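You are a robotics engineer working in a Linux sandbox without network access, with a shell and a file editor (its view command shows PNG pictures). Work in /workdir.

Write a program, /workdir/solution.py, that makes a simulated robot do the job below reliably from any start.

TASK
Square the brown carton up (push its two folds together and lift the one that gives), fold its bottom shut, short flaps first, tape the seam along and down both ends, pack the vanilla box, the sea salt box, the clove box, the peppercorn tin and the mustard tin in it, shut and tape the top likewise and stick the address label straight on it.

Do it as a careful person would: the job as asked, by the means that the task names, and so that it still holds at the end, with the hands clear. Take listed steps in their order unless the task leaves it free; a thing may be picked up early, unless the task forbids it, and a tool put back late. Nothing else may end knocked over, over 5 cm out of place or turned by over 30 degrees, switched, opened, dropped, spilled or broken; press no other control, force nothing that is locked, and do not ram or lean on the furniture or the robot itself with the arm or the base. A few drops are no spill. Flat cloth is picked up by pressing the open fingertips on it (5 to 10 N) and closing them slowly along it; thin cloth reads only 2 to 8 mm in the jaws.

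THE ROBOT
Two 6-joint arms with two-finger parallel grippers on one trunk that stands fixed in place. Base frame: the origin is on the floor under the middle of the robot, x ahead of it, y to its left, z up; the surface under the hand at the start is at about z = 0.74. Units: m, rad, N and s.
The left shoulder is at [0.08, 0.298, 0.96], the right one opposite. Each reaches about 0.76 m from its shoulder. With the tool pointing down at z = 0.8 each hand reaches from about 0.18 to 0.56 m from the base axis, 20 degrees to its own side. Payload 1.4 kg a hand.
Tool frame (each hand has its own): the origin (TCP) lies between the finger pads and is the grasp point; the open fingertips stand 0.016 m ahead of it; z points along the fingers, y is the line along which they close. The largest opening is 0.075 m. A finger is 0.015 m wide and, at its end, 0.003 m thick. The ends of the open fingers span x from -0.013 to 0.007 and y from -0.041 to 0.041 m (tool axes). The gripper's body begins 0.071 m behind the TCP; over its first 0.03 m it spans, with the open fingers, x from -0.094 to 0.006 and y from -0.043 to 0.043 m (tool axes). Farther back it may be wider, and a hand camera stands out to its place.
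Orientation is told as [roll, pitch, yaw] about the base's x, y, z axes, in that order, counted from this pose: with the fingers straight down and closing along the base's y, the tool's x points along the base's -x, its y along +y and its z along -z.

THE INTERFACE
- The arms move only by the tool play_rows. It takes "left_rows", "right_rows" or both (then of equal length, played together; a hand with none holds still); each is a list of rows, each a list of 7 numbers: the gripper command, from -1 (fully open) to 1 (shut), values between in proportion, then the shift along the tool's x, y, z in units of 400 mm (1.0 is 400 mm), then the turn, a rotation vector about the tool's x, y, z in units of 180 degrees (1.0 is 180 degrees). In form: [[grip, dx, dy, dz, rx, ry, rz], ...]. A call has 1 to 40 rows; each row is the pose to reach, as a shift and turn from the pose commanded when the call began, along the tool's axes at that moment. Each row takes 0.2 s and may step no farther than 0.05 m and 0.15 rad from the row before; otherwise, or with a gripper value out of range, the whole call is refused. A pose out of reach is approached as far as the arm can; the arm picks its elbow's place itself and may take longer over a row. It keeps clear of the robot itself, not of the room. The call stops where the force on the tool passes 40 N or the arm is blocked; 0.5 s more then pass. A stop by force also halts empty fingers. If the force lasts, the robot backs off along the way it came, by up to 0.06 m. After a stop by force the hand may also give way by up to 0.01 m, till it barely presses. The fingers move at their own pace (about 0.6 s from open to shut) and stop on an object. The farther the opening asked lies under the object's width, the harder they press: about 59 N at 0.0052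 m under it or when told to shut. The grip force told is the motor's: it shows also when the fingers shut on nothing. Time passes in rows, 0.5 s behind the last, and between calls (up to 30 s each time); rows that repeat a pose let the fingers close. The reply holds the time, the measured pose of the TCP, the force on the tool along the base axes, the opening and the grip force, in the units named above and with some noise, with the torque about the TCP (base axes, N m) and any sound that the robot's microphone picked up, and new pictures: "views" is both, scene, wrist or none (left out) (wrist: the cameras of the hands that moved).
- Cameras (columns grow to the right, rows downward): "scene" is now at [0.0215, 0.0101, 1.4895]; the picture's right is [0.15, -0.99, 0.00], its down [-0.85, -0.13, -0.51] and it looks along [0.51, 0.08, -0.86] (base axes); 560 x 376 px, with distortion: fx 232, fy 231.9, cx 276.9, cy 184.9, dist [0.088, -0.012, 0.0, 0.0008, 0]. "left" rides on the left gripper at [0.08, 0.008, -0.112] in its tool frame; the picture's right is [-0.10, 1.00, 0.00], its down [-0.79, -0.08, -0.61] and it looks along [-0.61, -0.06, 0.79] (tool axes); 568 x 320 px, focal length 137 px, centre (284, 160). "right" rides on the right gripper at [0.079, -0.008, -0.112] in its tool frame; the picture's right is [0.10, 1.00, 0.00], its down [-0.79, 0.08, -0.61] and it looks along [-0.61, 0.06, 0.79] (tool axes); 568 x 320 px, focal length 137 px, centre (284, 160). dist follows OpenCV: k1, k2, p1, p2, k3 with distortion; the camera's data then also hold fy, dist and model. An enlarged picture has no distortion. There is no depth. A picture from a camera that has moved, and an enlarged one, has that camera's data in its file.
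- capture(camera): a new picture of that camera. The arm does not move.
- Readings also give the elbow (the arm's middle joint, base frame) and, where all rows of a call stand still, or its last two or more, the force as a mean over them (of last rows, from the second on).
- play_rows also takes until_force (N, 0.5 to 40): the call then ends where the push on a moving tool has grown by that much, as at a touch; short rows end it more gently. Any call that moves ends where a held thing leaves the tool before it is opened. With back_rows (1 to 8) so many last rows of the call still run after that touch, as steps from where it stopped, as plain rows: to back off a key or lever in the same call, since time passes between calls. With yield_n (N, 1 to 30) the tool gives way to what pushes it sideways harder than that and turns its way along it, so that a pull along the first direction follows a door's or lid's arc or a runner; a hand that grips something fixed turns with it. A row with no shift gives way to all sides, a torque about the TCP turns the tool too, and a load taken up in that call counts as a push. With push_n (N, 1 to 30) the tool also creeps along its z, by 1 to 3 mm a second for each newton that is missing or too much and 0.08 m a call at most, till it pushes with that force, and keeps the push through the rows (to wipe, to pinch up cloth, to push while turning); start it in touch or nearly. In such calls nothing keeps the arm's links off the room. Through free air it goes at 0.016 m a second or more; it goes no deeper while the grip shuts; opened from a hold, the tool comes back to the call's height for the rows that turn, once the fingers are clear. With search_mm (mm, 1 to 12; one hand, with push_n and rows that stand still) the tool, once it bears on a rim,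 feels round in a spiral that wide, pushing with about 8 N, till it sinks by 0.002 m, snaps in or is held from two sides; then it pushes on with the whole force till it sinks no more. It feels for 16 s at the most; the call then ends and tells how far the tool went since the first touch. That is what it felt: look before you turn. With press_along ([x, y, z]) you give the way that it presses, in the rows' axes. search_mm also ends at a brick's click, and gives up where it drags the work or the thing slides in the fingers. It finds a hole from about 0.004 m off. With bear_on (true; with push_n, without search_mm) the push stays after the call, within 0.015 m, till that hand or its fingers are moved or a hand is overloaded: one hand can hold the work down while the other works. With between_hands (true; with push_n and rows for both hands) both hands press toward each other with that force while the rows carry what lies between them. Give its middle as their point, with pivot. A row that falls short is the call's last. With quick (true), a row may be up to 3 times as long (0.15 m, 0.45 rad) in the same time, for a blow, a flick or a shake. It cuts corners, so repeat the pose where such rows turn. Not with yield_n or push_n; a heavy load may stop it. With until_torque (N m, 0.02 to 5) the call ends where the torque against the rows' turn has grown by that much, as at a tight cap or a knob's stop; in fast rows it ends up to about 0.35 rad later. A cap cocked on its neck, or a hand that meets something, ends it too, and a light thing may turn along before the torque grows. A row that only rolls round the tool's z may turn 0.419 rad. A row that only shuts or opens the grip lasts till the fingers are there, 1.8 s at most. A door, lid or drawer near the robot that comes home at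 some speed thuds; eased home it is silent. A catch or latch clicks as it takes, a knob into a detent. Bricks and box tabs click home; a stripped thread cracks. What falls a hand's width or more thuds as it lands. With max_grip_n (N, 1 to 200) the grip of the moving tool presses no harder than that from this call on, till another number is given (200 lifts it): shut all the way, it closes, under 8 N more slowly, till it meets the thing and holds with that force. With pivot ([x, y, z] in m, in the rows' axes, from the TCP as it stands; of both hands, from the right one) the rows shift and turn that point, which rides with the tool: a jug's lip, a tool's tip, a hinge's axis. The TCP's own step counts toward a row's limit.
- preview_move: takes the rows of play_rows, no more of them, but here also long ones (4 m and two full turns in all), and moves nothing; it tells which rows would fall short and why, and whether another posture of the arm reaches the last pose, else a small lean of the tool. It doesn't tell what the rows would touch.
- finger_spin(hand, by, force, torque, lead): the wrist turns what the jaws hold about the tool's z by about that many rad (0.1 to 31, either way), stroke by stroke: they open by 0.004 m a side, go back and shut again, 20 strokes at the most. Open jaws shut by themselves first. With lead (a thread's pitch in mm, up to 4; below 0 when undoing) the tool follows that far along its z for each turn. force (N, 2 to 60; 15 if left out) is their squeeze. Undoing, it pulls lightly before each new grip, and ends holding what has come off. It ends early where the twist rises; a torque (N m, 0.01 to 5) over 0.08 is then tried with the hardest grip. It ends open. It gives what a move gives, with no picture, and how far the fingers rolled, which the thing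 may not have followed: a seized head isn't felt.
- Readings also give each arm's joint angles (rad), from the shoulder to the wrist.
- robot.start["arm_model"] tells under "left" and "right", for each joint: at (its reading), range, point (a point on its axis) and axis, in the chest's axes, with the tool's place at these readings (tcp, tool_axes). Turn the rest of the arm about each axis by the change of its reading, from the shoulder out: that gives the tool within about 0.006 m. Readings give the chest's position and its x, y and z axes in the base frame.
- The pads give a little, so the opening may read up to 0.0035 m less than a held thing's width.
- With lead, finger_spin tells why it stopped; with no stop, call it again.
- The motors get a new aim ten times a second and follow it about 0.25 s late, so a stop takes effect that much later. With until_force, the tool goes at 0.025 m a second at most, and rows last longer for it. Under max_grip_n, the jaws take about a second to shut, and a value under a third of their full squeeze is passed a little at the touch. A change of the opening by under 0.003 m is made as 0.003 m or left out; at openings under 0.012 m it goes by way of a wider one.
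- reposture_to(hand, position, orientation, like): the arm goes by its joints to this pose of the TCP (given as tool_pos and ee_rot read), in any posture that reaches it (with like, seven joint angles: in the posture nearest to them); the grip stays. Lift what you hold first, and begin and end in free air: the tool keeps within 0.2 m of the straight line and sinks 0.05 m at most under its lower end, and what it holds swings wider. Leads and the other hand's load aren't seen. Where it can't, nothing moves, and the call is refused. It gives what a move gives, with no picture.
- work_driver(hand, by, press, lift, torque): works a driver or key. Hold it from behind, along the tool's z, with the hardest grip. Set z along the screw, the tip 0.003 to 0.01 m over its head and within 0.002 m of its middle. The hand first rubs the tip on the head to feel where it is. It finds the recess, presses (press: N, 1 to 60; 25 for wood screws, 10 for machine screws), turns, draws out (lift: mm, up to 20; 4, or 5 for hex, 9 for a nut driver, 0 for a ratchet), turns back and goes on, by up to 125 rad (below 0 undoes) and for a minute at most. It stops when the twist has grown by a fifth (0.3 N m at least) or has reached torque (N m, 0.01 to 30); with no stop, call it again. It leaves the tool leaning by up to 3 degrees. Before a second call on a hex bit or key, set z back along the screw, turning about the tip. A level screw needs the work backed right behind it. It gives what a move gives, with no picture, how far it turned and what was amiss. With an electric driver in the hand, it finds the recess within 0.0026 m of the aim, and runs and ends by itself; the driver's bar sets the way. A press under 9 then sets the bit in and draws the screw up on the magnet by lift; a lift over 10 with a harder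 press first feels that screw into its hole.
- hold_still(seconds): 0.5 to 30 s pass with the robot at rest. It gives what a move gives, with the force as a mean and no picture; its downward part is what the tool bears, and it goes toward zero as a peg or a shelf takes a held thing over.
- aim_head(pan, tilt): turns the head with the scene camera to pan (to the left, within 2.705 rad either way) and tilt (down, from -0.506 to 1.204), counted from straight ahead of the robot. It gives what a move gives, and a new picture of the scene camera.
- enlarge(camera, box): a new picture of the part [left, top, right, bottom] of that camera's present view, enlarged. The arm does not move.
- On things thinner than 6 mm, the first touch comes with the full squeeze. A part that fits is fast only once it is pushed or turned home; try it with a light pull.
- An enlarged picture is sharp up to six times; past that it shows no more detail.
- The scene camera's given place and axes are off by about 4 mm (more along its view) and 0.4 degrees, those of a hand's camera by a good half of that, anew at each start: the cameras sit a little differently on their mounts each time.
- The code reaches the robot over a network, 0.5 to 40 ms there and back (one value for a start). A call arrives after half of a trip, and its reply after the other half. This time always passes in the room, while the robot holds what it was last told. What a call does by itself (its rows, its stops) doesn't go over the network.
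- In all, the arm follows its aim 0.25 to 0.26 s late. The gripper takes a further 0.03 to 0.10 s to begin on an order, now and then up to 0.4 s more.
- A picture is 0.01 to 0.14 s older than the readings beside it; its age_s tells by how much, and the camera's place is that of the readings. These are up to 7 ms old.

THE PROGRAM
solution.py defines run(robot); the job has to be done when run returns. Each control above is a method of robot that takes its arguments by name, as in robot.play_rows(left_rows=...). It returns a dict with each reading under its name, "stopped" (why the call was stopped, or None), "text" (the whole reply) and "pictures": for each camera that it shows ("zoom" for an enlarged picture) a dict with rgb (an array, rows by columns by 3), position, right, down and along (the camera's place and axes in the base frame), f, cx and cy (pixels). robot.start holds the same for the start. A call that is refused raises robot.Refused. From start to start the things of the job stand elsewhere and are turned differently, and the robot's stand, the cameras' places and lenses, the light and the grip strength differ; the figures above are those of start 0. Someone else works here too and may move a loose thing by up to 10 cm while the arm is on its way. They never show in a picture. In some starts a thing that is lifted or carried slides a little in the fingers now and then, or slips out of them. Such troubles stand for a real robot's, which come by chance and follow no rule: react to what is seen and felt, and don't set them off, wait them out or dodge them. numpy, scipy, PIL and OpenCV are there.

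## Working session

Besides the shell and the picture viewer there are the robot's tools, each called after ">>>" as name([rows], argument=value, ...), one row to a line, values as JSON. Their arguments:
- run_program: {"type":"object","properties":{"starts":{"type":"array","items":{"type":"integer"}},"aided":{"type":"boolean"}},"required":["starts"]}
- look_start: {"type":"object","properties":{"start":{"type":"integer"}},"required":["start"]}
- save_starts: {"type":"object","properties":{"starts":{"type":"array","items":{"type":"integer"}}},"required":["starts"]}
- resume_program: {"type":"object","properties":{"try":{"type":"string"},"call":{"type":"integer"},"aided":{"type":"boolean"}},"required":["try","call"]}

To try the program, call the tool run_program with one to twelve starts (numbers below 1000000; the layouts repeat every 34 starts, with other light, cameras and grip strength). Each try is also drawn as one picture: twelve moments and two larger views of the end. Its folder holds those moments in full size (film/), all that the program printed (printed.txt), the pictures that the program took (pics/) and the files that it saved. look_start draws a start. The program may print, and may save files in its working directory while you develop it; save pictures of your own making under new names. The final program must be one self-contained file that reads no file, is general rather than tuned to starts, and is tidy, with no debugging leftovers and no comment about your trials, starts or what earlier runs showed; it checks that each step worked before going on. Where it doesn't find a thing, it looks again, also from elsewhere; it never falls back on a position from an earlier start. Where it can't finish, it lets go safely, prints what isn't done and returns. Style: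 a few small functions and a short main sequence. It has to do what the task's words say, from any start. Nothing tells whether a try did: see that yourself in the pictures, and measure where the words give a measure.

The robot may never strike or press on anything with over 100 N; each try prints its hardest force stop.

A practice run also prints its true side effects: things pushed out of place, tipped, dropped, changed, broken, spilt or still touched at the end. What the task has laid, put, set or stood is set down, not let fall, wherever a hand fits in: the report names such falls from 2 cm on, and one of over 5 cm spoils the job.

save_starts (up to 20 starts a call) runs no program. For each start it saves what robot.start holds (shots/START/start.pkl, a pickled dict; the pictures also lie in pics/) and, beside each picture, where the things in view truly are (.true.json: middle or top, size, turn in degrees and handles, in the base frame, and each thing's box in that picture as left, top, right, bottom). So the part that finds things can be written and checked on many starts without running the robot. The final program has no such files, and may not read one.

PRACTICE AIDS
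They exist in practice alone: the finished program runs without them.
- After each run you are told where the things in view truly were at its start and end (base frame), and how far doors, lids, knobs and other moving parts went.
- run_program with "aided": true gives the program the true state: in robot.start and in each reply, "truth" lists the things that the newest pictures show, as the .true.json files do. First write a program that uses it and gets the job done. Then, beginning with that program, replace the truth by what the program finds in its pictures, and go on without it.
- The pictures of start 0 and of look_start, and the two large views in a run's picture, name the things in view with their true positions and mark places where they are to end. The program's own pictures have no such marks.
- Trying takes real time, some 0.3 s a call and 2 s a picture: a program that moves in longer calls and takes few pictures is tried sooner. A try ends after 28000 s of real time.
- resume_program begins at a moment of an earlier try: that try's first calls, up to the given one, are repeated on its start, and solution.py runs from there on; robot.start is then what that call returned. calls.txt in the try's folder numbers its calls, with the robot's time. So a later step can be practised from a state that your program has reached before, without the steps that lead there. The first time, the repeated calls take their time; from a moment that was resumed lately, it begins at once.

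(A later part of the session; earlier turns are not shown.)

>>> run_program(starts=[214,217,222,227,206,207,211,215,220,224,230,231], aided=true)

```text
start 214: the program ran to its end; ended at 1323 s after 551 calls; force stops 0; side effects: none; picture: runs/074_start214/film.png
truly, at the start (base frame, m): vanilla box middle [0.218, 0.292, 0.753], turned -88.0 degrees; brown carton inside top [0.395, 0.127, 0.818], turned -96.0 degrees; sea salt box middle [0.537, 0.361, 0.76], turned -83.0 degrees; clove box middle [0.442, 0.387, 0.758], turned 74.0 degrees; peppercorn tin middle [0.301, 0.286, 0.76], turned -102.0 degrees; mustard tin middle [0.357, 0.48, 0.76], turned -48.0 degrees; address label middle [0.4, -0.203, 0.815], turned -97.0 degrees; red tape gun middle [0.452, -0.382, 0.769], turned -6.0 degrees; label feeder middle [0.426, -0.206, 0.777], turned -97.0 degrees; brown carton right bottom flap middle [0.337, -0.048, 0.744], turned to -0.0 degrees (shut 90.0, open 0.0); brown carton back bottom flap middle [0.336, -0.018, 0.751], turned to 0.0 degrees (shut 90.0, open 0.0); brown carton back wall middle [0.424, -0.027, 0.751], turned to 178.0 degrees (shut 90.0, open 0.0); brown carton back top flap middle [0.513, -0.035, 0.751], turned to 0.0 degrees (shut 90.0, open 0.0)
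truly, at the end (base frame, m): brown carton middle [0.484, 0.125, 0.792], turned -9.0 degrees; vanilla box middle [0.445, 0.1, 0.76], turned -9.0 degrees; brown carton inside top [0.472, 0.05, 0.748], turned -9.0 degrees; sea salt box middle [0.408, 0.031, 0.767], turned 170.0 degrees; clove box middle [0.546, 0.073, 0.765], turned -10.0 degrees; peppercorn tin middle [0.536, 0.006, 0.767], turned -157.0 degrees; mustard tin middle [0.479, 0.029, 0.765], turned 18.0 degrees; address label middle [0.484, 0.015, 0.845], turned -100.0 degrees; label feeder middle [0.426, -0.206, 0.777], turned -97.0 degrees; red tape gun middle [0.453, -0.382, 0.769], turned -5.0 degrees; brown carton left top flap middle [0.407, 0.062, 0.839], turned to 89.7 degrees (shut 90.0, open 0.0); brown carton front top flap middle [0.478, 0.088, 0.843], turned to 89.9 degrees (shut 90.0, open 0.0); brown carton left wall middle [0.369, 0.067, 0.792], turned to 87.5 degrees (shut 90.0, open 0.0); brown carton back top flap middle [0.472, 0.011, 0.843], turned to 90.0 degrees (shut 90.0, open 0.0); brown carton left bottom flap middle [0.407, 0.062, 0.745], turned to 89.7 degrees (shut 90.0, open 0.0); brown carton right top flap middle [0.542, 0.036, 0.839], turned to 89.7 degrees (shut 90.0, open 0.0)
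truly, parts that move: brown carton right bottom flap turns from 90 (shut) to 0 (open) degrees: -0 at the start, -0 to 152.6 on the way, 89.7 at the end; brown carton back bottom flap turns from 90 (shut) to 0 (open) degrees: 0 at the start, 0 to 90.4 on the way, 90 at the end; brown carton back wall turns from 90 (shut) to 0 (open) degrees: 178 at the start, 45 to 178 on the way, 92.5 at the end; brown carton back top flap turns from 90 (shut) to 0 (open) degrees: 0 at the start, -7.2 to 90.3 on the way, 90 at the end; brown carton left bottom flap turns from 90 (shut) to 0 (open) degrees: 0 at the start, 0 to 152.7 on the way, 89.7 at the end; brown carton front bottom flap turns from 90 (shut) to 0 (open) degrees: 0 at the start, 0 to 90.4 on the way, 90 at the end; brown carton left wall turns from 90 (shut) to 0 (open) degrees: 2 at the start, 2 to 135 on the way, 87.5 at the end; brown carton left top flap turns from 90 (shut) to 0 (open) degrees: 0 at the start, -53.4 to 132 on the way, 89.7 at the end
#551 1323s END cpu 120 TRUE[0.471 0.05  0.792] y80.4 up+z tilt0 sh92.5 bot ?,90,?,? top 90,90,90,90

start 217: the program ran to its end; ended at 1363 s after 595 calls; force stops 0; side effects: none; picture: runs/074_start217/film.png
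truly, at the start (base frame, m): vanilla box middle [0.44, 0.291, 0.753], turned 85.0 degrees; brown carton inside top [0.435, 0.02, 0.818], turned -90.0 degrees; sea salt box middle [0.566, 0.357, 0.76], turned 109.0 degrees; clove box middle [0.595, 0.174, 0.758], turned 155.0 degrees; peppercorn tin middle [0.312, 0.168, 0.76], turned 10.0 degrees; mustard tin middle [0.4, 0.179, 0.76], turned -134.0 degrees; address label middle [0.6, -0.325, 0.815], turned -90.0 degrees; brown carton back bottom flap middle [0.391, -0.13, 0.751], turned to 0.0 degrees (shut 90.0, open 0.0); brown carton front bottom flap middle [0.391, 0.02, 0.742], turned to 0.0 degrees (shut 90.0, open 0.0); brown carton back wall middle [0.48, -0.13, 0.751], turned to 178.0 degrees (shut 90.0, open 0.0); brown carton left bottom flap middle [0.395, 0.05, 0.748], turned to 0.0 degrees (shut 90.0, open 0.0); brown carton left wall middle [0.48, 0.05, 0.748], turned to 2.0 degrees (shut 90.0, open 0.0); brown carton back top flap middle [0.569, -0.13, 0.751], turned to 0.0 degrees (shut 90.0, open 0.0); brown carton front top flap middle [0.569, 0.02, 0.742], turned to 0.0 degrees (shut 90.0, open 0.0); brown carton left top flap middle [0.565, 0.05, 0.748], turned to 0.0 degrees (shut 90.0, open 0.0); label feeder middle [0.626, -0.325, 0.777], turned -90.0 degrees
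truly, at the end (base frame, m): brown carton middle [0.504, 0.081, 0.792], turned -8.0 degrees; vanilla box middle [0.462, 0.05, 0.76], turned 172.0 degrees; sea salt box middle [0.427, -0.005, 0.767], turned -9.0 degrees; clove box middle [0.568, 0.03, 0.765], turned 172.0 degrees; peppercorn tin middle [0.555, -0.034, 0.767], turned -133.0 degrees; mustard tin middle [0.5, -0.016, 0.765], turned 154.0 degrees; address label middle [0.503, -0.023, 0.845], turned -98.0 degrees; red tape gun middle [0.492, -0.446, 0.769], turned 6.0 degrees; brown carton back top flap middle [0.493, -0.034, 0.843], turned to 90.2 degrees (shut 90.0, open 0.0); brown carton back wall middle [0.488, -0.072, 0.792], turned to 92.2 degrees (shut 90.0, open 0.0); brown carton left top flap middle [0.428, 0.016, 0.839], turned to 89.9 degrees (shut 90.0, open 0.0); brown carton front top flap middle [0.499, 0.043, 0.843], turned to 90.2 degrees (shut 90.0, open 0.0); label feeder middle [0.626, -0.325, 0.777], turned -90.0 degrees; brown carton left wall middle [0.39, 0.02, 0.792], turned to 87.8 degrees (shut 90.0, open 0.0); brown carton right top flap middle [0.564, -0.007, 0.839], turned to 89.9 degrees (shut 90.0, open 0.0); brown carton back bottom flap middle [0.493, -0.034, 0.742], turned to 90.0 degrees (shut 90.0, open 0.0)
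truly, parts that move: brown carton back bottom flap turns from 90 (shut) to 0 (open) degrees: 0 at the start, 0 to 90.4 on the way, 90 at the end; brown carton front bottom flap turns from 90 (shut) to 0 (open) degrees: 0 at the start, 0 to 90.4 on the way, 90 at the end; brown carton back wall turns from 90 (shut) to 0 (open) degrees: 178 at the start, 45 to 178 on the way, 92.2 at the end; brown carton left bottom flap turns from 90 (shut) to 0 (open) degrees: 0 at the start, 0 to 152.4 on the way, 89.7 at the end; brown carton left wall turns from 90 (shut) to 0 (open) degrees: 2 at the start, 2 to 135 on the way, 87.8 at the end; brown carton back top flap turns from 90 (shut) to 0 (open) degrees: 0 at the start, -6.1 to 90.3 on the way, 90.2 at the end; brown carton front top flap turns from 90 (shut) to 0 (open) degrees: 0 at the start, -0.8 to 90.3 on the way, 90.2 at the end; brown carton left top flap turns from 90 (shut) to 0 (open) degrees: 0 at the start, -53.9 to 132.1 on the way, 89.9 at the end
#454 1091s Trying again: a long flap did not close
#595 1363s END cpu 111 TRUE[0.493 0.005 0.792] y81.7 up+z tilt0 sh92.2 bot ?,?,?,? top 90,90,90,90

start 222: the program ran to its end; ended at 1342 s after 563 calls; force stops 0; side effects: none; picture: runs/074_start222/film.png
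truly, at the start (base frame, m): vanilla box middle [0.41, 0.347, 0.753], turned -39.0 degrees; brown carton inside top [0.382, 0.138, 0.818], turned -132.0 degrees; sea salt box middle [0.405, 0.534, 0.76], turned 172.0 degrees; clove box middle [0.387, 0.449, 0.758], turned 69.0 degrees; peppercorn tin middle [0.275, 0.456, 0.76], turned 98.0 degrees; mustard tin middle [0.536, 0.431, 0.76], turned 40.0 degrees; address label middle [0.45, -0.212, 0.815], turned -88.0 degrees; red tape gun middle [0.456, -0.376, 0.769], turned -11.0 degrees; label feeder middle [0.476, -0.211, 0.777], turned -88.0 degrees; brown carton right top flap middle [0.358, -0.083, 0.744], turned to -0.0 degrees (shut 90.0, open 0.0); brown carton back top flap middle [0.381, -0.063, 0.751], turned to 0.0 degrees (shut 90.0, open 0.0); brown carton right wall middle [0.295, -0.026, 0.744], turned to 2.0 degrees (shut 90.0, open 0.0); brown carton back wall middle [0.315, -0.004, 0.751], turned to 178.0 degrees (shut 90.0, open 0.0); brown carton right bottom flap middle [0.232, 0.03, 0.744], turned to -0.0 degrees (shut 90.0, open 0.0)
truly, at the end (base frame, m): brown carton middle [0.472, 0.11, 0.792], turned -9.0 degrees; vanilla box middle [0.428, 0.081, 0.76], turned -10.0 degrees; brown carton inside top [0.46, 0.034, 0.748], turned -9.0 degrees; sea salt box middle [0.393, 0.015, 0.767], turned 169.0 degrees; clove box middle [0.527, 0.055, 0.765], turned -9.0 degrees; peppercorn tin middle [0.52, -0.012, 0.767], turned 3.0 degrees; mustard tin middle [0.464, 0.014, 0.763], turned 55.0 degrees; address label middle [0.471, 0.006, 0.845], turned -99.0 degrees; red tape gun middle [0.453, -0.372, 0.769], turned -10.0 degrees; label feeder middle [0.476, -0.211, 0.777], turned -89.0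 degrees; brown carton front top flap middle [0.466, 0.072, 0.843], turned to 90.2 degrees (shut 90.0, open 0.0); brown carton left top flap middle [0.395, 0.045, 0.839], turned to 89.9 degrees (shut 90.0, open 0.0); brown carton left wall middle [0.357, 0.05, 0.792], turned to 88.4 degrees (shut 90.0, open 0.0); brown carton back wall middle [0.452, -0.043, 0.792], turned to 91.6 degrees (shut 90.0, open 0.0); brown carton back top flap middle [0.458, -0.005, 0.843], turned to 90.2 degrees (shut 90.0, open 0.0); brown carton left bottom flap middle [0.395, 0.045, 0.745], turned to 89.7 degrees (shut 90.0, open 0.0)
truly, parts that move: brown carton right top flap turns from 90 (shut) to 0 (open) degrees: -0 at the start, -58.1 to 132.1 on the way, 89.9 at the end; brown carton back top flap turns from 90 (shut) to 0 (open) degrees: 0 at the start, -6.7 to 90.3 on the way, 90.2 at the end; brown carton right wall turns from 90 (shut) to 0 (open) degrees: 2 at the start, 2 to 92.8 on the way, 88.4 at the end; brown carton back wall turns from 90 (shut) to 0 (open) degrees: 178 at the start, 45 to 178 on the way, 91.6 at the end; brown carton right bottom flap turns from 90 (shut) to 0 (open) degrees: -0 at the start, -0 to 151.8 on the way, 89.7 at the end; brown carton left bottom flap turns from 90 (shut) to 0 (open) degrees: 0 at the start, 0 to 153.1 on the way, 89.7 at the end; brown carton left wall turns from 90 (shut) to 0 (open) degrees: 2 at the start, 2 to 135 on the way, 88.4 at the end; brown carton left top flap turns from 90 (shut) to 0 (open) degrees: 0 at the start, -54.5 to 132 on the way, 89.9 at the end
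#563 1342s END cpu 131 TRUE[0.46  0.034 0.792] y81.0 up+z tilt0 sh91.6 bot ?,90,?,? top 90,90,90,?

start 227: the program ran to its end; ended at 1319 s after 559 calls; force stops 0; side effects: none; picture: runs/074_start227/film.png
truly, at the start (base frame, m): vanilla box middle [0.431, 0.236, 0.753], turned 53.0 degrees; brown carton inside top [0.474, -0.035, 0.818], turned -94.0 degrees; sea salt box middle [0.576, 0.156, 0.76], turned -79.0 degrees; clove box middle [0.497, 0.374, 0.758], turned 70.0 degrees; peppercorn tin middle [0.319, 0.15, 0.76], turned -6.0 degrees; mustard tin middle [0.284, 0.27, 0.76], turned 12.0 degrees; address label middle [0.602, -0.361, 0.815], turned -92.0 degrees; brown carton back bottom flap middle [0.419, -0.181, 0.751], turned to 0.0 degrees (shut 90.0, open 0.0); brown carton front bottom flap middle [0.43, -0.032, 0.742], turned to 0.0 degrees (shut 90.0, open 0.0); brown carton left bottom flap middle [0.436, -0.002, 0.748], turned to 0.0 degrees (shut 90.0, open 0.0); brown carton back wall middle [0.508, -0.187, 0.751], turned to 178.0 degrees (shut 90.0, open 0.0); brown carton left wall middle [0.52, -0.008, 0.748], turned to 2.0 degrees (shut 90.0, open 0.0); brown carton back top flap middle [0.596, -0.193, 0.751], turned to 0.0 degrees (shut 90.0, open 0.0); brown carton left top flap middle [0.605, -0.013, 0.748], turned to 0.0 degrees (shut 90.0, open 0.0); label feeder middle [0.628, -0.362, 0.777], turned -92.0 degrees
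truly, at the end (base frame, m): brown carton middle [0.519, 0.089, 0.792], turned -9.0 degrees; vanilla box middle [0.482, 0.063, 0.76], turned -8.0 degrees; brown carton inside top [0.507, 0.013, 0.748], turned -9.0 degrees; sea salt box middle [0.448, 0.0, 0.767], turned -8.0 degrees; clove box middle [0.58, 0.043, 0.765], turned -9.0 degrees; peppercorn tin middle [0.569, -0.03, 0.767], turned 119.0 degrees; mustard tin middle [0.515, -0.002, 0.765], turned -45.0 degrees; address label middle [0.519, -0.019, 0.845], turned -99.0 degrees; brown carton left top flap middle [0.44, 0.024, 0.839], turned to 89.9 degrees (shut 90.0, open 0.0); brown carton front top flap middle [0.513, 0.051, 0.843], turned to 90.2 degrees (shut 90.0, open 0.0); brown carton left wall middle [0.402, 0.03, 0.792], turned to 89.7 degrees (shut 90.0, open 0.0); red tape gun middle [0.453, -0.534, 0.769], turned -4.0 degrees; brown carton back top flap middle [0.502, -0.025, 0.843], turned to 90.2 degrees (shut 90.0, open 0.0); brown carton back wall middle [0.496, -0.063, 0.792], turned to 90.3 degrees (shut 90.0, open 0.0); label feeder middle [0.628, -0.362, 0.777], turned -92.0 degrees; brown carton left bottom flap middle [0.44, 0.024, 0.745], turned to 89.7 degrees (shut 90.0, open 0.0)
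truly, parts that move: brown carton back bottom flap turns from 90 (shut) to 0 (open) degrees: 0 at the start, 0 to 90.5 on the way, 90 at the end; brown carton front bottom flap turns from 90 (shut) to 0 (open) degrees: 0 at the start, 0 to 90.5 on the way, 90 at the end; brown carton left bottom flap turns from 90 (shut) to 0 (open) degrees: 0 at the start, 0 to 152.2 on the way, 89.7 at the end; brown carton back wall turns from 90 (shut) to 0 (open) degrees: 178 at the start, 45 to 178 on the way, 90.3 at the end; brown carton left wall turns from 90 (shut) to 0 (open) degrees: 2 at the start, 2 to 135 on the way, 89.7 at the end; brown carton back top flap turns from 90 (shut) to 0 (open) degrees: 0 at the start, -1.8 to 90.3 on the way, 90.2 at the end; brown carton left top flap turns from 90 (shut) to 0 (open) degrees: 0 at the start, -53.6 to 132 on the way, 89.9 at the end; brown carton front top flap turns from 90 (shut) to 0 (open) degrees: 0 at the start, -0.8 to 90.3 on the way, 90.2 at the end
#197 530s STOP stopped in row 3 (right hand): the arm was blocked; the commanded pose is now the measured one
#198 532s STOP stopped in row 3 (right hand): the arm was blocked; the commanded pose is now the measured one
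#214 564s STOP stopped in row 28 (right hand): the arm was blocked; the commanded pose is now the measured one
#215 566s STOP stopped in row 3 (right hand): the arm was blocked; the commanded pose is now the measured one
#217 568s STOP stopped in row 2 (right hand): the arm was blocked; the commanded pose is now the measured one
#224 578s STOP stopped in row 8 (right hand): the arm was blocked; the commanded pose is now the measured one
#225 580s STOP stopped in row 2 (right hand): the arm was blocked; the commanded pose is now the measured one
#226 581s STOP stopped in row 2 (right hand): the arm was blocked; the commanded pose is now the measured one
#303 771s Trying again: the hand did not get the vanilla box
#559 1319s END cpu 102 TRUE[0.507 0.013 0.792] y81.0 up+z tilt0 sh90.3 bot ?,90,?,? top 90,90,90,?

start 206: the program ran to its end; ended at 1248 s after 529 calls; force stops 0; side effects: none; picture: runs/074_start206/film.png
truly, at the start (base frame, m): vanilla box middle [0.485, 0.243, 0.753], turned -90.0 degrees; brown carton inside top [0.415, 0.041, 0.818], turned -85.0 degrees; sea salt box middle [0.586, 0.288, 0.76], turned -109.0 degrees; clove box middle [0.622, 0.393, 0.758], turned 25.0 degrees; peppercorn tin middle [0.607, 0.178, 0.76], turned 97.0 degrees; mustard tin middle [0.4, 0.292, 0.76], turned 102.0 degrees; address label middle [0.683, -0.312, 0.815], turned -75.0 degrees; brown carton front bottom flap middle [0.371, 0.038, 0.742], turned to 0.0 degrees (shut 90.0, open 0.0); brown carton back bottom flap middle [0.383, -0.112, 0.751], turned to 0.0 degrees (shut 90.0, open 0.0); brown carton left bottom flap middle [0.373, 0.068, 0.748], turned to 0.0 degrees (shut 90.0, open 0.0); brown carton back wall middle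 [0.472, -0.105, 0.751], turned to 178.0 degrees (shut 90.0, open 0.0); brown carton left wall middle [0.457, 0.075, 0.748], turned to 2.0 degrees (shut 90.0, open 0.0); brown carton left top flap middle [0.542, 0.081, 0.748], turned to 0.0 degrees (shut 90.0, open 0.0); brown carton back top flap middle [0.56, -0.098, 0.751], turned to 0.0 degrees (shut 90.0, open 0.0)
truly, at the end (base frame, m): brown carton middle [0.502, 0.065, 0.792], turned -9.0 degrees; vanilla box middle [0.465, 0.042, 0.76], turned 170.0 degrees; brown carton inside top [0.489, -0.01, 0.748], turned -9.0 degrees; sea salt box middle [0.433, -0.024, 0.767], turned -8.0 degrees; clove box middle [0.562, 0.016, 0.765], turned -11.0 degrees; peppercorn tin middle [0.553, -0.053, 0.767], turned 79.0 degrees; mustard tin middle [0.496, -0.027, 0.765], turned 92.0 degrees; address label middle [0.498, -0.043, 0.845], turned -100.0 degrees; brown carton back top flap middle [0.489, -0.05, 0.843], turned to 90.1 degrees (shut 90.0, open 0.0); brown carton back wall middle [0.482, -0.087, 0.792], turned to 92.4 degrees (shut 90.0, open 0.0); brown carton left top flap middle [0.424, 0.002, 0.839], turned to 89.8 degrees (shut 90.0, open 0.0); brown carton front top flap middle [0.495, 0.028, 0.843], turned to 89.9 degrees (shut 90.0, open 0.0); brown carton left wall middle [0.387, 0.006, 0.792], turned to 87.6 degrees (shut 90.0, open 0.0); brown carton right top flap middle [0.56, -0.024, 0.839], turned to 89.8 degrees (shut 90.0, open 0.0); brown carton back bottom flap middle [0.489, -0.05, 0.742], turned to 90.0 degrees (shut 90.0, open 0.0); brown carton left bottom flap middle [0.424, 0.002, 0.745], turned to 89.7 degrees (shut 90.0, open 0.0)
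truly, parts that move: brown carton front bottom flap turns from 90 (shut) to 0 (open) degrees: 0 at the start, 0 to 90.4 on the way, 90 at the end; brown carton back bottom flap turns from 90 (shut) to 0 (open) degrees: 0 at the start, 0 to 90.4 on the way, 90 at the end; brown carton left bottom flap turns from 90 (shut) to 0 (open) degrees: 0 at the start, 0 to 152.5 on the way, 89.7 at the end; brown carton back wall turns from 90 (shut) to 0 (open) degrees: 178 at the start, 45 to 178 on the way, 92.4 at the end; brown carton left wall turns from 90 (shut) to 0 (open) degrees: 2 at the start, 2 to 135 on the way, 87.6 at the end; brown carton left top flap turns from 90 (shut) to 0 (open) degrees: 0 at the start, -51.1 to 132.1 on the way, 89.8 at the end; brown carton back top flap turns from 90 (shut) to 0 (open) degrees: 0 at the start, -6.7 to 90.3 on the way, 90.1 at the end; brown carton front top flap turns from 90 (shut) to 0 (open) degrees: 0 at the start, -0.2 to 90.3 on the way, 89.9 at the end
#269 696s Trying again: the vanilla box is not where it was
#529 1248s END cpu 93 TRUE[ 0.489 -0.011  0.792] y80.5 up+z tilt0 sh92.4 bot ?,90,90,? top 90,90,90,90

start 207: the program ran to its end; ended at 1611 s after 703 calls; force stops 1, the hardest at 40 N; side effects: none; picture: runs/074_start207/film.png
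truly, at the start (base frame, m): brown carton middle [0.368, -0.005, 0.742], turned -76.0 degrees; vanilla box middle [0.581, 0.26, 0.753], turned 52.0 degrees; brown carton inside top [0.324, -0.015, 0.818], turned -76.0 degrees; sea salt box middle [0.327, 0.29, 0.76], turned 107.0 degrees; clove box middle [0.423, 0.207, 0.758], turned 8.0 degrees; peppercorn tin middle [0.309, 0.194, 0.76], turned -67.0 degrees; mustard tin middle [0.425, 0.351, 0.76], turned 87.0 degrees; address label middle [0.462, -0.317, 0.815], turned -74.0 degrees; brown carton left bottom flap middle [0.278, 0.005, 0.748], turned to 0.0 degrees (shut 90.0, open 0.0); brown carton front bottom flap middle [0.281, -0.026, 0.742], turned to 0.0 degrees (shut 90.0, open 0.0); brown carton left wall middle [0.361, 0.025, 0.748], turned to 2.0 degrees (shut 90.0, open 0.0); brown carton back bottom flap middle [0.317, -0.171, 0.751], turned to 0.0 degrees (shut 90.0, open 0.0); brown carton back wall middle [0.403, -0.15, 0.751], turned to 178.0 degrees (shut 90.0, open 0.0); brown carton left top flap middle [0.443, 0.045, 0.748], turned to 0.0 degrees (shut 90.0, open 0.0); brown carton front top flap middle [0.454, 0.016, 0.742], turned to 0.0 degrees (shut 90.0, open 0.0); brown carton back top flap middle [0.489, -0.13, 0.751], turned to 0.0 degrees (shut 90.0, open 0.0)
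truly, at the end (base frame, m): brown carton middle [0.5, 0.075, 0.792], turned -9.0 degrees; vanilla box middle [0.461, 0.047, 0.76], turned -10.0 degrees; brown carton inside top [0.487, 0.0, 0.748], turned -9.0 degrees; sea salt box middle [0.432, -0.014, 0.767], turned -10.0 degrees; clove box middle [0.561, 0.024, 0.765], turned -10.0 degrees; peppercorn tin middle [0.552, -0.045, 0.767], turned -20.0 degrees; mustard tin middle [0.495, -0.017, 0.765], turned 93.0 degrees; address label middle [0.499, -0.031, 0.845], turned -100.0 degrees; label feeder middle [0.487, -0.31, 0.777], turned -74.0 degrees; red tape gun middle [0.462, -0.477, 0.769], turned 15.0 degrees; brown carton left top flap middle [0.422, 0.011, 0.839], turned to 89.8 degrees (shut 90.0, open 0.0); brown carton front top flap middle [0.493, 0.038, 0.843], turned to 90.1 degrees (shut 90.0, open 0.0); brown carton back top flap middle [0.485, -0.039, 0.843], turned to 90.1 degrees (shut 90.0, open 0.0); brown carton back wall middle [0.479, -0.077, 0.792], turned to 91.8 degrees (shut 90.0, open 0.0); brown carton left wall middle [0.384, 0.016, 0.792], turned to 88.2 degrees (shut 90.0, open 0.0); brown carton left bottom flap middle [0.422, 0.011, 0.745], turned to 89.7 degrees (shut 90.0, open 0.0)
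truly, parts that move: brown carton left bottom flap turns from 90 (shut) to 0 (open) degrees: 0 at the start, 0 to 153.3 on the way, 89.7 at the end; brown carton front bottom flap turns from 90 (shut) to 0 (open) degrees: 0 at the start, 0 to 90.5 on the way, 90 at the end; brown carton left wall turns from 90 (shut) to 0 (open) degrees: 2 at the start, 2 to 135 on the way, 88.2 at the end; brown carton back bottom flap turns from 90 (shut) to 0 (open) degrees: 0 at the start, 0 to 90.4 on the way, 90 at the end; brown carton back wall turns from 90 (shut) to 0 (open) degrees: 178 at the start, 45 to 178 on the way, 91.8 at the end; brown carton left top flap turns from 90 (shut) to 0 (open) degrees: 0 at the start, -52.5 to 132 on the way, 89.8 at the end; brown carton front top flap turns from 90 (shut) to 0 (open) degrees: 0 at the start, -0.1 to 90.3 on the way, 90.1 at the end; brown carton back top flap turns from 90 (shut) to 0 (open) degrees: 0 at the start, -4.2 to 90.3 on the way, 90.1 at the end
#45 103s STOP stopped in row 3 (left hand): the held thing left the tool; the commanded pose is now the measured one
#45 103s Trying again: stopped in row 3 (left hand): the held thing left the tool; the commanded pose is now the measured one
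#346 876s Trying again: the sea salt box is not where it was
#421 1040s STOP stopped in row 3 (left hand): the held thing left the tool; the commanded pose is now the measured one
#421 1040s Trying again: stopped in row 3 (left hand): the held thing left the tool; the commanded pose is now the measured one
#425 1046s Trying again: the mustard tin slipped from the hand
#605 1430s STOP stopped in row 4 (right hand): the held thing left the tool; the commanded pose is now the measured one
#612 1453s Trying again: the hand did not get the label
#626 1476s Trying again: the fingers met the feeder
#647 1511s Trying again: the hand did not get the label
#661 1534s STOP stopped in row 5 (right hand): the force on the tool passed its limit at 40 N (the readings are from after the stop); the commanded pose is now the me
#668 1546s Trying again: the hand did not get the label
#703 1611s END cpu 156 TRUE[ 0.487 -0.001  0.792] y80.7 up+z tilt0 sh91.8 bot ?,90,?,? top 90,90,90,?

start 211: the program ran to its end; ended at 1291 s after 552 calls; force stops 0; side effects: none; picture: runs/074_start211/film.png
truly, at the start (base frame, m): brown carton middle [0.393, -0.087, 0.742], turned -17.0 degrees; vanilla box middle [0.556, 0.184, 0.753], turned 14.0 degrees; brown carton inside top [0.38, -0.129, 0.818], turned -17.0 degrees; sea salt box middle [0.439, 0.26, 0.76], turned 97.0 degrees; clove box middle [0.376, 0.369, 0.758], turned 5.0 degrees; peppercorn tin middle [0.255, 0.151, 0.76], turned -137.0 degrees; mustard tin middle [0.288, 0.351, 0.76], turned -136.0 degrees; address label middle [0.587, -0.355, 0.815], turned -103.0 degrees; brown carton left wall middle [0.364, -0.078, 0.748], turned to 2.0 degrees (shut 90.0, open 0.0); brown carton left bottom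 flap middle [0.339, -0.159, 0.748], turned to 0.0 degrees (shut 90.0, open 0.0); brown carton front bottom flap middle [0.367, -0.172, 0.742], turned to 0.0 degrees (shut 90.0, open 0.0); brown carton left top flap middle [0.388, 0.003, 0.748], turned to 0.0 degrees (shut 90.0, open 0.0); brown carton front top flap middle [0.418, -0.002, 0.742], turned to 0.0 degrees (shut 90.0, open 0.0); brown carton back wall middle [0.536, -0.13, 0.751], turned to 178.0 degrees (shut 90.0, open 0.0); brown carton back bottom flap middle [0.51, -0.215, 0.751], turned to 0.0 degrees (shut 90.0, open 0.0); brown carton back top flap middle [0.562, -0.045, 0.751], turned to 0.0 degrees (shut 90.0, open 0.0)
truly, at the end (base frame, m): brown carton middle [0.516, 0.079, 0.792], turned -10.0 degrees; vanilla box middle [0.471, 0.052, 0.76], turned -10.0 degrees; sea salt box middle [0.442, -0.008, 0.767], turned -10.0 degrees; clove box middle [0.572, 0.032, 0.765], turned -10.0 degrees; peppercorn tin middle [0.565, -0.041, 0.767], turned 4.0 degrees; mustard tin middle [0.506, -0.015, 0.765], turned 173.0 degrees; address label middle [0.51, -0.028, 0.845], turned -100.0 degrees; brown carton back wall middle [0.485, -0.072, 0.792], turned to 87.8 degrees (shut 90.0, open 0.0); brown carton back top flap middle [0.491, -0.034, 0.843], turned to 90.1 degrees (shut 90.0, open 0.0); red tape gun middle [0.486, -0.531, 0.769], turned 5.0 degrees; brown carton left top flap middle [0.432, 0.014, 0.839], turned to 89.9 degrees (shut 90.0, open 0.0); label feeder middle [0.613, -0.361, 0.777], turned -103.0 degrees; brown carton front top flap middle [0.509, 0.041, 0.843], turned to 90.2 degrees (shut 90.0, open 0.0); brown carton left wall middle [0.395, 0.021, 0.792], turned to 92.2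 degrees (shut 90.0, open 0.0); brown carton back bottom flap middle [0.491, -0.034, 0.742], turned to 90.0 degrees (shut 90.0, open 0.0); brown carton right top flap middle [0.568, -0.006, 0.839], turned to 89.9 degrees (shut 90.0, open 0.0)
truly, parts that move: brown carton left wall turns from 90 (shut) to 0 (open) degrees: 2 at the start, 2 to 135 on the way, 92.2 at the end; brown carton left bottom flap turns from 90 (shut) to 0 (open) degrees: 0 at the start, 0 to 151 on the way, 89.7 at the end; brown carton front bottom flap turns from 90 (shut) to 0 (open) degrees: 0 at the start, 0 to 90.4 on the way, 90 at the end; brown carton left top flap turns from 90 (shut) to 0 (open) degrees: 0 at the start, -49.6 to 129.2 on the way, 89.9 at the end; brown carton front top flap turns from 90 (shut) to 0 (open) degrees: 0 at the start, -0.4 to 90.3 on the way, 90.2 at the end; brown carton back wall turns from 90 (shut) to 0 (open) degrees: 178 at the start, 45 to 178 on the way, 87.8 at the end; brown carton back bottom flap turns from 90 (shut) to 0 (open) degrees: 0 at the start, 0 to 90.4 on the way, 90 at the end; brown carton back top flap turns from 90 (shut) to 0 (open) degrees: 0 at the start, -2.8 to 90.3 on the way, 90.1 at the end
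#195 514s Trying again: the tape gun does not lie where it was put
#552 1291s END cpu 99 TRUE[0.503 0.003 0.792] y80.5 up+z tilt0 sh87.8 bot ?,?,90,? top 90,90,90,?

start 215: the program ran to its end; ended at 1359 s after 578 calls; force stops 0; side effects: none; picture: runs/074_start215/film.png
truly, at the start (base frame, m): brown carton middle [0.458, -0.08, 0.742], turned -87.0 degrees; vanilla box middle [0.412, 0.303, 0.753], turned -130.0 degrees; brown carton inside top [0.414, -0.083, 0.818], turned -87.0 degrees; sea salt box middle [0.527, 0.252, 0.76], turned 77.0 degrees; clove box middle [0.515, 0.109, 0.758], turned -172.0 degrees; peppercorn tin middle [0.608, 0.177, 0.76], turned 29.0 degrees; mustard tin middle [0.405, 0.146, 0.76], turned -163.0 degrees; address label middle [0.619, -0.408, 0.815], turned -92.0 degrees; red tape gun middle [0.509, -0.574, 0.769], turned -4.0 degrees; brown carton back bottom flap middle [0.377, -0.235, 0.751], turned to 0.0 degrees (shut 90.0, open 0.0); brown carton back wall middle [0.466, -0.23, 0.751], turned to 178.0 degrees (shut 90.0, open 0.0); label feeder middle [0.645, -0.409, 0.777], turned -92.0 degrees; brown carton back top flap middle [0.555, -0.226, 0.751], turned to 0.0 degrees (shut 90.0, open 0.0)
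truly, at the end (base frame, m): brown carton middle [0.475, 0.088, 0.792], turned -9.0 degrees; vanilla box middle [0.44, 0.065, 0.76], turned 170.0 degrees; brown carton inside top [0.463, 0.013, 0.748], turned -9.0 degrees; sea salt box middle [0.407, -0.001, 0.767], turned -9.0 degrees; clove box middle [0.538, 0.042, 0.765], turned 171.0 degrees; peppercorn tin middle [0.53, -0.026, 0.767], turned -55.0 degrees; mustard tin middle [0.473, -0.004, 0.765], turned -105.0 degrees; address label middle [0.476, -0.021, 0.845], turned -99.0 degrees; brown carton front top flap middle [0.469, 0.051, 0.843], turned to 90.2 degrees (shut 90.0, open 0.0); brown carton left top flap middle [0.398, 0.024, 0.839], turned to 89.9 degrees (shut 90.0, open 0.0); brown carton left wall middle [0.36, 0.028, 0.792], turned to 88.1 degrees (shut 90.0, open 0.0); brown carton back top flap middle [0.462, -0.026, 0.843], turned to 90.1 degrees (shut 90.0, open 0.0); brown carton back wall middle [0.456, -0.064, 0.792], turned to 91.9 degrees (shut 90.0, open 0.0); brown carton left bottom flap middle [0.398, 0.024, 0.745], turned to 89.7 degrees (shut 90.0, open 0.0); brown carton front bottom flap middle [0.469, 0.051, 0.742], turned to 90.0 degrees (shut 90.0, open 0.0); brown carton right top flap middle [0.533, 0.001, 0.839], turned to 89.9 degrees (shut 90.0, open 0.0)
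truly, parts that move: brown carton back bottom flap turns from 90 (shut) to 0 (open) degrees: 0 at the start, 0 to 90.4 on the way, 90 at the end; brown carton back wall turns from 90 (shut) to 0 (open) degrees: 178 at the start, 45 to 178 on the way, 91.9 at the end; brown carton back top flap turns from 90 (shut) to 0 (open) degrees: 0 at the start, -4.3 to 90.3 on the way, 90.1 at the end; brown carton left bottom flap turns from 90 (shut) to 0 (open) degrees: 0 at the start, 0 to 152.4 on the way, 89.7 at the end; brown carton front bottom flap turns from 90 (shut) to 0 (open) degrees: 0 at the start, 0 to 90.4 on the way, 90 at the end; brown carton left wall turns from 90 (shut) to 0 (open) degrees: 2 at the start, 2 to 135 on the way, 88.1 at the end; brown carton left top flap turns from 90 (shut) to 0 (open) degrees: 0 at the start, -51 to 132 on the way, 89.9 at the end; brown carton front top flap turns from 90 (shut) to 0 (open) degrees: 0 at the start, 0 to 90.3 on the way, 90.2 at the end
#243 631s STOP stopped in row 6 (right hand): the arm was blocked (hand on something outside); the commanded pose is now the measured one
#243 631s Trying again: stopped in row 6 (right hand): the arm was blocked (hand on something outside); the commanded pose is now the measured one
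#370 927s STOP stopped in row 1 (left hand): the held thing left the tool; the commanded pose is now the measured one
#370 927s Trying again: stopped in row 1 (left hand): the held thing left the tool; the commanded pose is now the measured one
#518 1252s STOP stopped in row 5 (right hand): the held thing left the tool; the commanded pose is now the measured one
#518 1252s Trying again: stopped in row 5 (right hand): the held thing left the tool; the commanded pose is now the measured one
#578 1359s END cpu 132 TRUE[0.463 0.013 0.792] y81.2 up+z tilt0 sh91.9 bot 90,90,?,? top 90,90,90,90

start 220: the program ran to its end; ended at 238 s after 121 calls; force stops 0; side effects: peppercorn tin was let fall 2 cm into its place; picture: runs/074_start220/film.png
truly, at the start (base frame, m): vanilla box middle [0.259, 0.308, 0.753], turned 102.0 degrees; brown carton inside top [0.349, 0.034, 0.818], turned -105.0 degrees; sea salt box middle [0.425, 0.243, 0.76], turned 173.0 degrees; clove box middle [0.512, 0.261, 0.758], turned 156.0 degrees; peppercorn tin middle [0.195, 0.095, 0.76], turned 121.0 degrees; mustard tin middle [0.425, 0.357, 0.76], turned 74.0 degrees; address label middle [0.609, -0.268, 0.815], turned -82.0 degrees; red tape gun middle [0.367, -0.408, 0.769], turned 11.0 degrees; brown carton left bottom flap middle [0.318, 0.074, 0.748], turned to 0.0 degrees (shut 90.0, open 0.0); brown carton front bottom flap middle [0.306, 0.045, 0.742], turned to 0.0 degrees (shut 90.0, open 0.0); brown carton left wall middle [0.4, 0.051, 0.748], turned to 2.0 degrees (shut 90.0, open 0.0); brown carton right wall middle [0.345, -0.152, 0.744], turned to 2.0 degrees (shut 90.0, open 0.0); brown carton right bottom flap middle [0.263, -0.129, 0.744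], turned to -0.0 degrees (shut 90.0, open 0.0); brown carton left top flap middle [0.482, 0.029, 0.748], turned to 0.0 degrees (shut 90.0, open 0.0); brown carton back wall middle [0.353, -0.122, 0.751], turned to 178.0 degrees (shut 90.0, open 0.0); brown carton back top flap middle [0.439, -0.146, 0.751], turned to 0.0 degrees (shut 90.0, open 0.0)
truly, at the end (base frame, m): vanilla box middle [0.259, 0.308, 0.753], turned 102.0 degrees; brown carton inside top [0.349, 0.034, 0.818], turned -105.0 degrees; sea salt box middle [0.465, 0.462, 0.76], turned -160.0 degrees; clove box middle [0.349, 0.522, 0.758], turned -140.0 degrees; peppercorn tin middle [0.197, 0.089, 0.76], turned 125.0 degrees; mustard tin middle [0.425, 0.357, 0.76], turned 74.0 degrees; address label middle [0.609, -0.268, 0.815], turned -82.0 degrees; red tape gun middle [0.367, -0.408, 0.769], turned 11.0 degrees; brown carton right top flap middle [0.427, -0.174, 0.744], turned to -0.0 degrees (shut 90.0, open 0.0); brown carton back wall middle [0.353, -0.122, 0.751], turned to 178.0 degrees (shut 90.0, open 0.0); brown carton back top flap middle [0.439, -0.146, 0.751], turned to 0.0 degrees (shut 90.0, open 0.0); brown carton back bottom flap middle [0.267, -0.099, 0.751], turned to 0.0 degrees (shut 90.0, open 0.0); brown carton left bottom flap middle [0.318, 0.074, 0.748], turned to 0.0 degrees (shut 90.0, open 0.0); brown carton left wall middle [0.4, 0.051, 0.748], turned to 2.0 degrees (shut 90.0, open 0.0); brown carton front bottom flap middle [0.306, 0.045, 0.742], turned to 0.0 degrees (shut 90.0, open 0.0); label feeder middle [0.634, -0.265, 0.777], turned -82.0 degrees
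truly, parts that move: brown carton left bottom flap turns from 90 (shut) to 0 (open) degrees: 0 at the start, 0 to 0 on the way, 0 at the end; brown carton front bottom flap turns from 90 (shut) to 0 (open) degrees: 0 at the start, 0 to 0 on the way, 0 at the end; brown carton left wall turns from 90 (shut) to 0 (open) degrees: 2 at the start, 2 to 2 on the way, 2 at the end; brown carton right wall turns from 90 (shut) to 0 (open) degrees: 2 at the start, 2 to 2 on the way, 2 at the end; brown carton right bottom flap turns from 90 (shut) to 0 (open) degrees: -0 at the start, -0 to -0 on the way, -0 at the end; brown carton left top flap turns from 90 (shut) to 0 (open) degrees: 0 at the start, 0 to 0 on the way, 0 at the end; brown carton back wall turns from 90 (shut) to 0 (open) degrees: 178 at the start, 178 to 178 on the way, 178 at the end; brown carton back top flap turns from 90 (shut) to 0 (open) degrees: 0 at the start, 0 to 0 on the way, 0 at the end
#63 155s STOP stopped in row 3 (left hand): the held thing left the tool; the commanded pose is now the measured one
#63 155s Trying again: stopped in row 3 (left hand): the held thing left the tool; the commanded pose is now the measured one
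#67 162s Trying again: the peppercorn tin slipped from the hand
#84 187s Trying again: cannot find the peppercorn tin
solution.py:2250: UserWarning: Optimal rotation is not uniquely or poorly defined for the given sets of vectors.
  A, B = np.array(A), np.array(B); R = Rotation.align_vectors(B - B.mean(0), A - A.mean(0))[0].as_matrix()
#100 209s Trying again: cannot find the peppercorn tin
#116 231s Stopped: cannot find the peppercorn tin. Not done: looking over the table, squaring the carton, shutting its bottom, taping its bottom, packing it, shutting its top, taping its top, putting the tape gun back, sticking the label on.
#121 238s END cpu 51 TRUE[0.392 0.022 0.819] y-15.1 up+y tilt0 sh178.0 bot 0,0,0,? top ?,0,0,?

start 224: the program ran to its end; ended at 834 s after 335 calls; force stops 1, the hardest at 40 N; side effects: none; picture: runs/074_start224/film.png
truly, at the start (base frame, m): vanilla box middle [0.424, 0.378, 0.753], turned -109.0 degrees; brown carton inside top [0.372, 0.089, 0.818], turned -73.0 degrees; sea salt box middle [0.563, 0.197, 0.76], turned -26.0 degrees; clove box middle [0.516, 0.343, 0.758], turned 58.0 degrees; peppercorn tin middle [0.692, 0.374, 0.76], turned 6.0 degrees; mustard tin middle [0.334, 0.405, 0.76], turned 78.0 degrees; address label middle [0.645, -0.306, 0.815], turned -102.0 degrees; brown carton back bottom flap middle [0.372, -0.067, 0.751], turned to 0.0 degrees (shut 90.0, open 0.0); brown carton front bottom flap middle [0.33, 0.076, 0.742], turned to 0.0 degrees (shut 90.0, open 0.0); brown carton left bottom flap middle [0.325, 0.106, 0.748], turned to 0.0 degrees (shut 90.0, open 0.0); brown carton back wall middle [0.458, -0.042, 0.751], turned to 178.0 degrees (shut 90.0, open 0.0);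 brown carton left wall middle [0.406, 0.131, 0.748], turned to 2.0 degrees (shut 90.0, open 0.0); brown carton left top flap middle [0.488, 0.155, 0.748], turned to 0.0 degrees (shut 90.0, open 0.0); brown carton front top flap middle [0.5, 0.127, 0.742], turned to 0.0 degrees (shut 90.0, open 0.0); brown carton back top flap middle [0.543, -0.017, 0.751], turned to 0.0 degrees (shut 90.0, open 0.0)
truly, at the end (base frame, m): brown carton middle [0.502, -0.001, 0.792], turned -93.0 degrees; vanilla box middle [0.469, 0.032, 0.76], turned 88.0 degrees; sea salt box middle [0.524, 0.47, 0.76], turned 20.0 degrees; clove box middle [0.516, 0.343, 0.758], turned 58.0 degrees; peppercorn tin middle [0.692, 0.374, 0.76], turned 6.0 degrees; mustard tin middle [0.334, 0.405, 0.76], turned 78.0 degrees; address label middle [0.645, -0.306, 0.815], turned -102.0 degrees; brown carton right top flap middle [0.42, -0.125, 0.873], turned to -26.5 degrees (shut 90.0, open 0.0); brown carton left top flap middle [0.431, 0.123, 0.873], turned to -27.1 degrees (shut 90.0, open 0.0); brown carton right wall middle [0.42, -0.107, 0.792], turned to 87.5 degrees (shut 90.0, open 0.0); brown carton back top flap middle [0.349, 0.0, 0.881], turned to 0.7 degrees (shut 90.0, open 0.0); red tape gun middle [0.52, -0.477, 0.769], turned 50.0 degrees; brown carton left wall middle [0.431, 0.106, 0.792], turned to 87.5 degrees (shut 90.0, open 0.0); brown carton front top flap middle [0.502, -0.001, 0.881], turned to 1.0 degrees (shut 90.0, open 0.0); brown carton right bottom flap middle [0.421, -0.069, 0.746], turned to 90.0 degrees (shut 90.0, open 0.0); brown carton back wall middle [0.349, 0.0, 0.792], turned to 92.5 degrees (shut 90.0, open 0.0)
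truly, parts that move: brown carton back bottom flap turns from 90 (shut) to 0 (open) degrees: 0 at the start, 0 to 90.4 on the way, 90.1 at the end; brown carton front bottom flap turns from 90 (shut) to 0 (open) degrees: 0 at the start, 0 to 90.4 on the way, 90.2 at the end; brown carton left bottom flap turns from 90 (shut) to 0 (open) degrees: 0 at the start, 0 to 152.2 on the way, 89.9 at the end; brown carton back wall turns from 90 (shut) to 0 (open) degrees: 178 at the start, 45 to 178 on the way, 92.5 at the end; brown carton left wall turns from 90 (shut) to 0 (open) degrees: 2 at the start, 2 to 135 on the way, 87.5 at the end; brown carton left top flap turns from 90 (shut) to 0 (open) degrees: 0 at the start, -49.6 to 0 on the way, -27.1 at the end; brown carton front top flap turns from 90 (shut) to 0 (open) degrees: 0 at the start, -0.7 to 7.1 on the way, 1 at the end; brown carton back top flap turns from 90 (shut) to 0 (open) degrees: 0 at the start, 0 to 2.7 on the way, 0.7 at the end
#281 737s Trying again: the sea salt box is not where it was
#293 759s Trying again: the sea salt box is not where it was
#296 762s STOP stopped in row 2 (left hand): the force on the tool passed its limit at 40 N (the readings are from after the stop); the commanded pose is now the mea
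#307 784s Trying again: the sea salt box is not where it was
#319 806s Trying again: the sea salt box is not where it was
#332 829s Stopped: the sea salt box is not where it was. Not done: packing it, shutting its top, taping its top, putting the tape gun back, sticking the label on.
#335 834s END cpu 78 TRUE[0.426 0.003 0.793] y-2.9 up+z tilt0 sh92.5 bot ?,?,?,90 top 1,-27,1,-26

start 230: the program ran to its end; ended at 821 s after 347 calls; force stops 0; side effects: none; picture: runs/074_start230/film.png
truly, at the start (base frame, m): brown carton middle [0.421, -0.022, 0.742], turned -85.0 degrees; vanilla box middle [0.484, 0.158, 0.753], turned 152.0 degrees; brown carton inside top [0.376, -0.026, 0.818], turned -85.0 degrees; sea salt box middle [0.66, 0.173, 0.76], turned -110.0 degrees; clove box middle [0.588, 0.087, 0.758], turned 96.0 degrees; peppercorn tin middle [0.452, 0.322, 0.76], turned -171.0 degrees; mustard tin middle [0.635, 0.316, 0.76], turned 163.0 degrees; address label middle [0.588, -0.35, 0.815], turned -94.0 degrees; brown carton back bottom flap middle [0.345, -0.179, 0.751], turned to 0.0 degrees (shut 90.0, open 0.0); brown carton front bottom flap middle [0.332, -0.03, 0.742], turned to 0.0 degrees (shut 90.0, open 0.0); brown carton left bottom flap middle [0.333, 0.0, 0.748], turned to 0.0 degrees (shut 90.0, open 0.0); brown carton back wall middle [0.433, -0.172, 0.751], turned to 178.0 degrees (shut 90.0, open 0.0); brown carton left wall middle [0.418, 0.008, 0.748], turned to 2.0 degrees (shut 90.0, open 0.0); brown carton back top flap middle [0.522, -0.164, 0.751], turned to 0.0 degrees (shut 90.0, open 0.0); brown carton front top flap middle [0.509, -0.015, 0.742], turned to 0.0 degrees (shut 90.0, open 0.0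); brown carton left top flap middle [0.503, 0.015, 0.748], turned to 0.0 degrees (shut 90.0, open 0.0)
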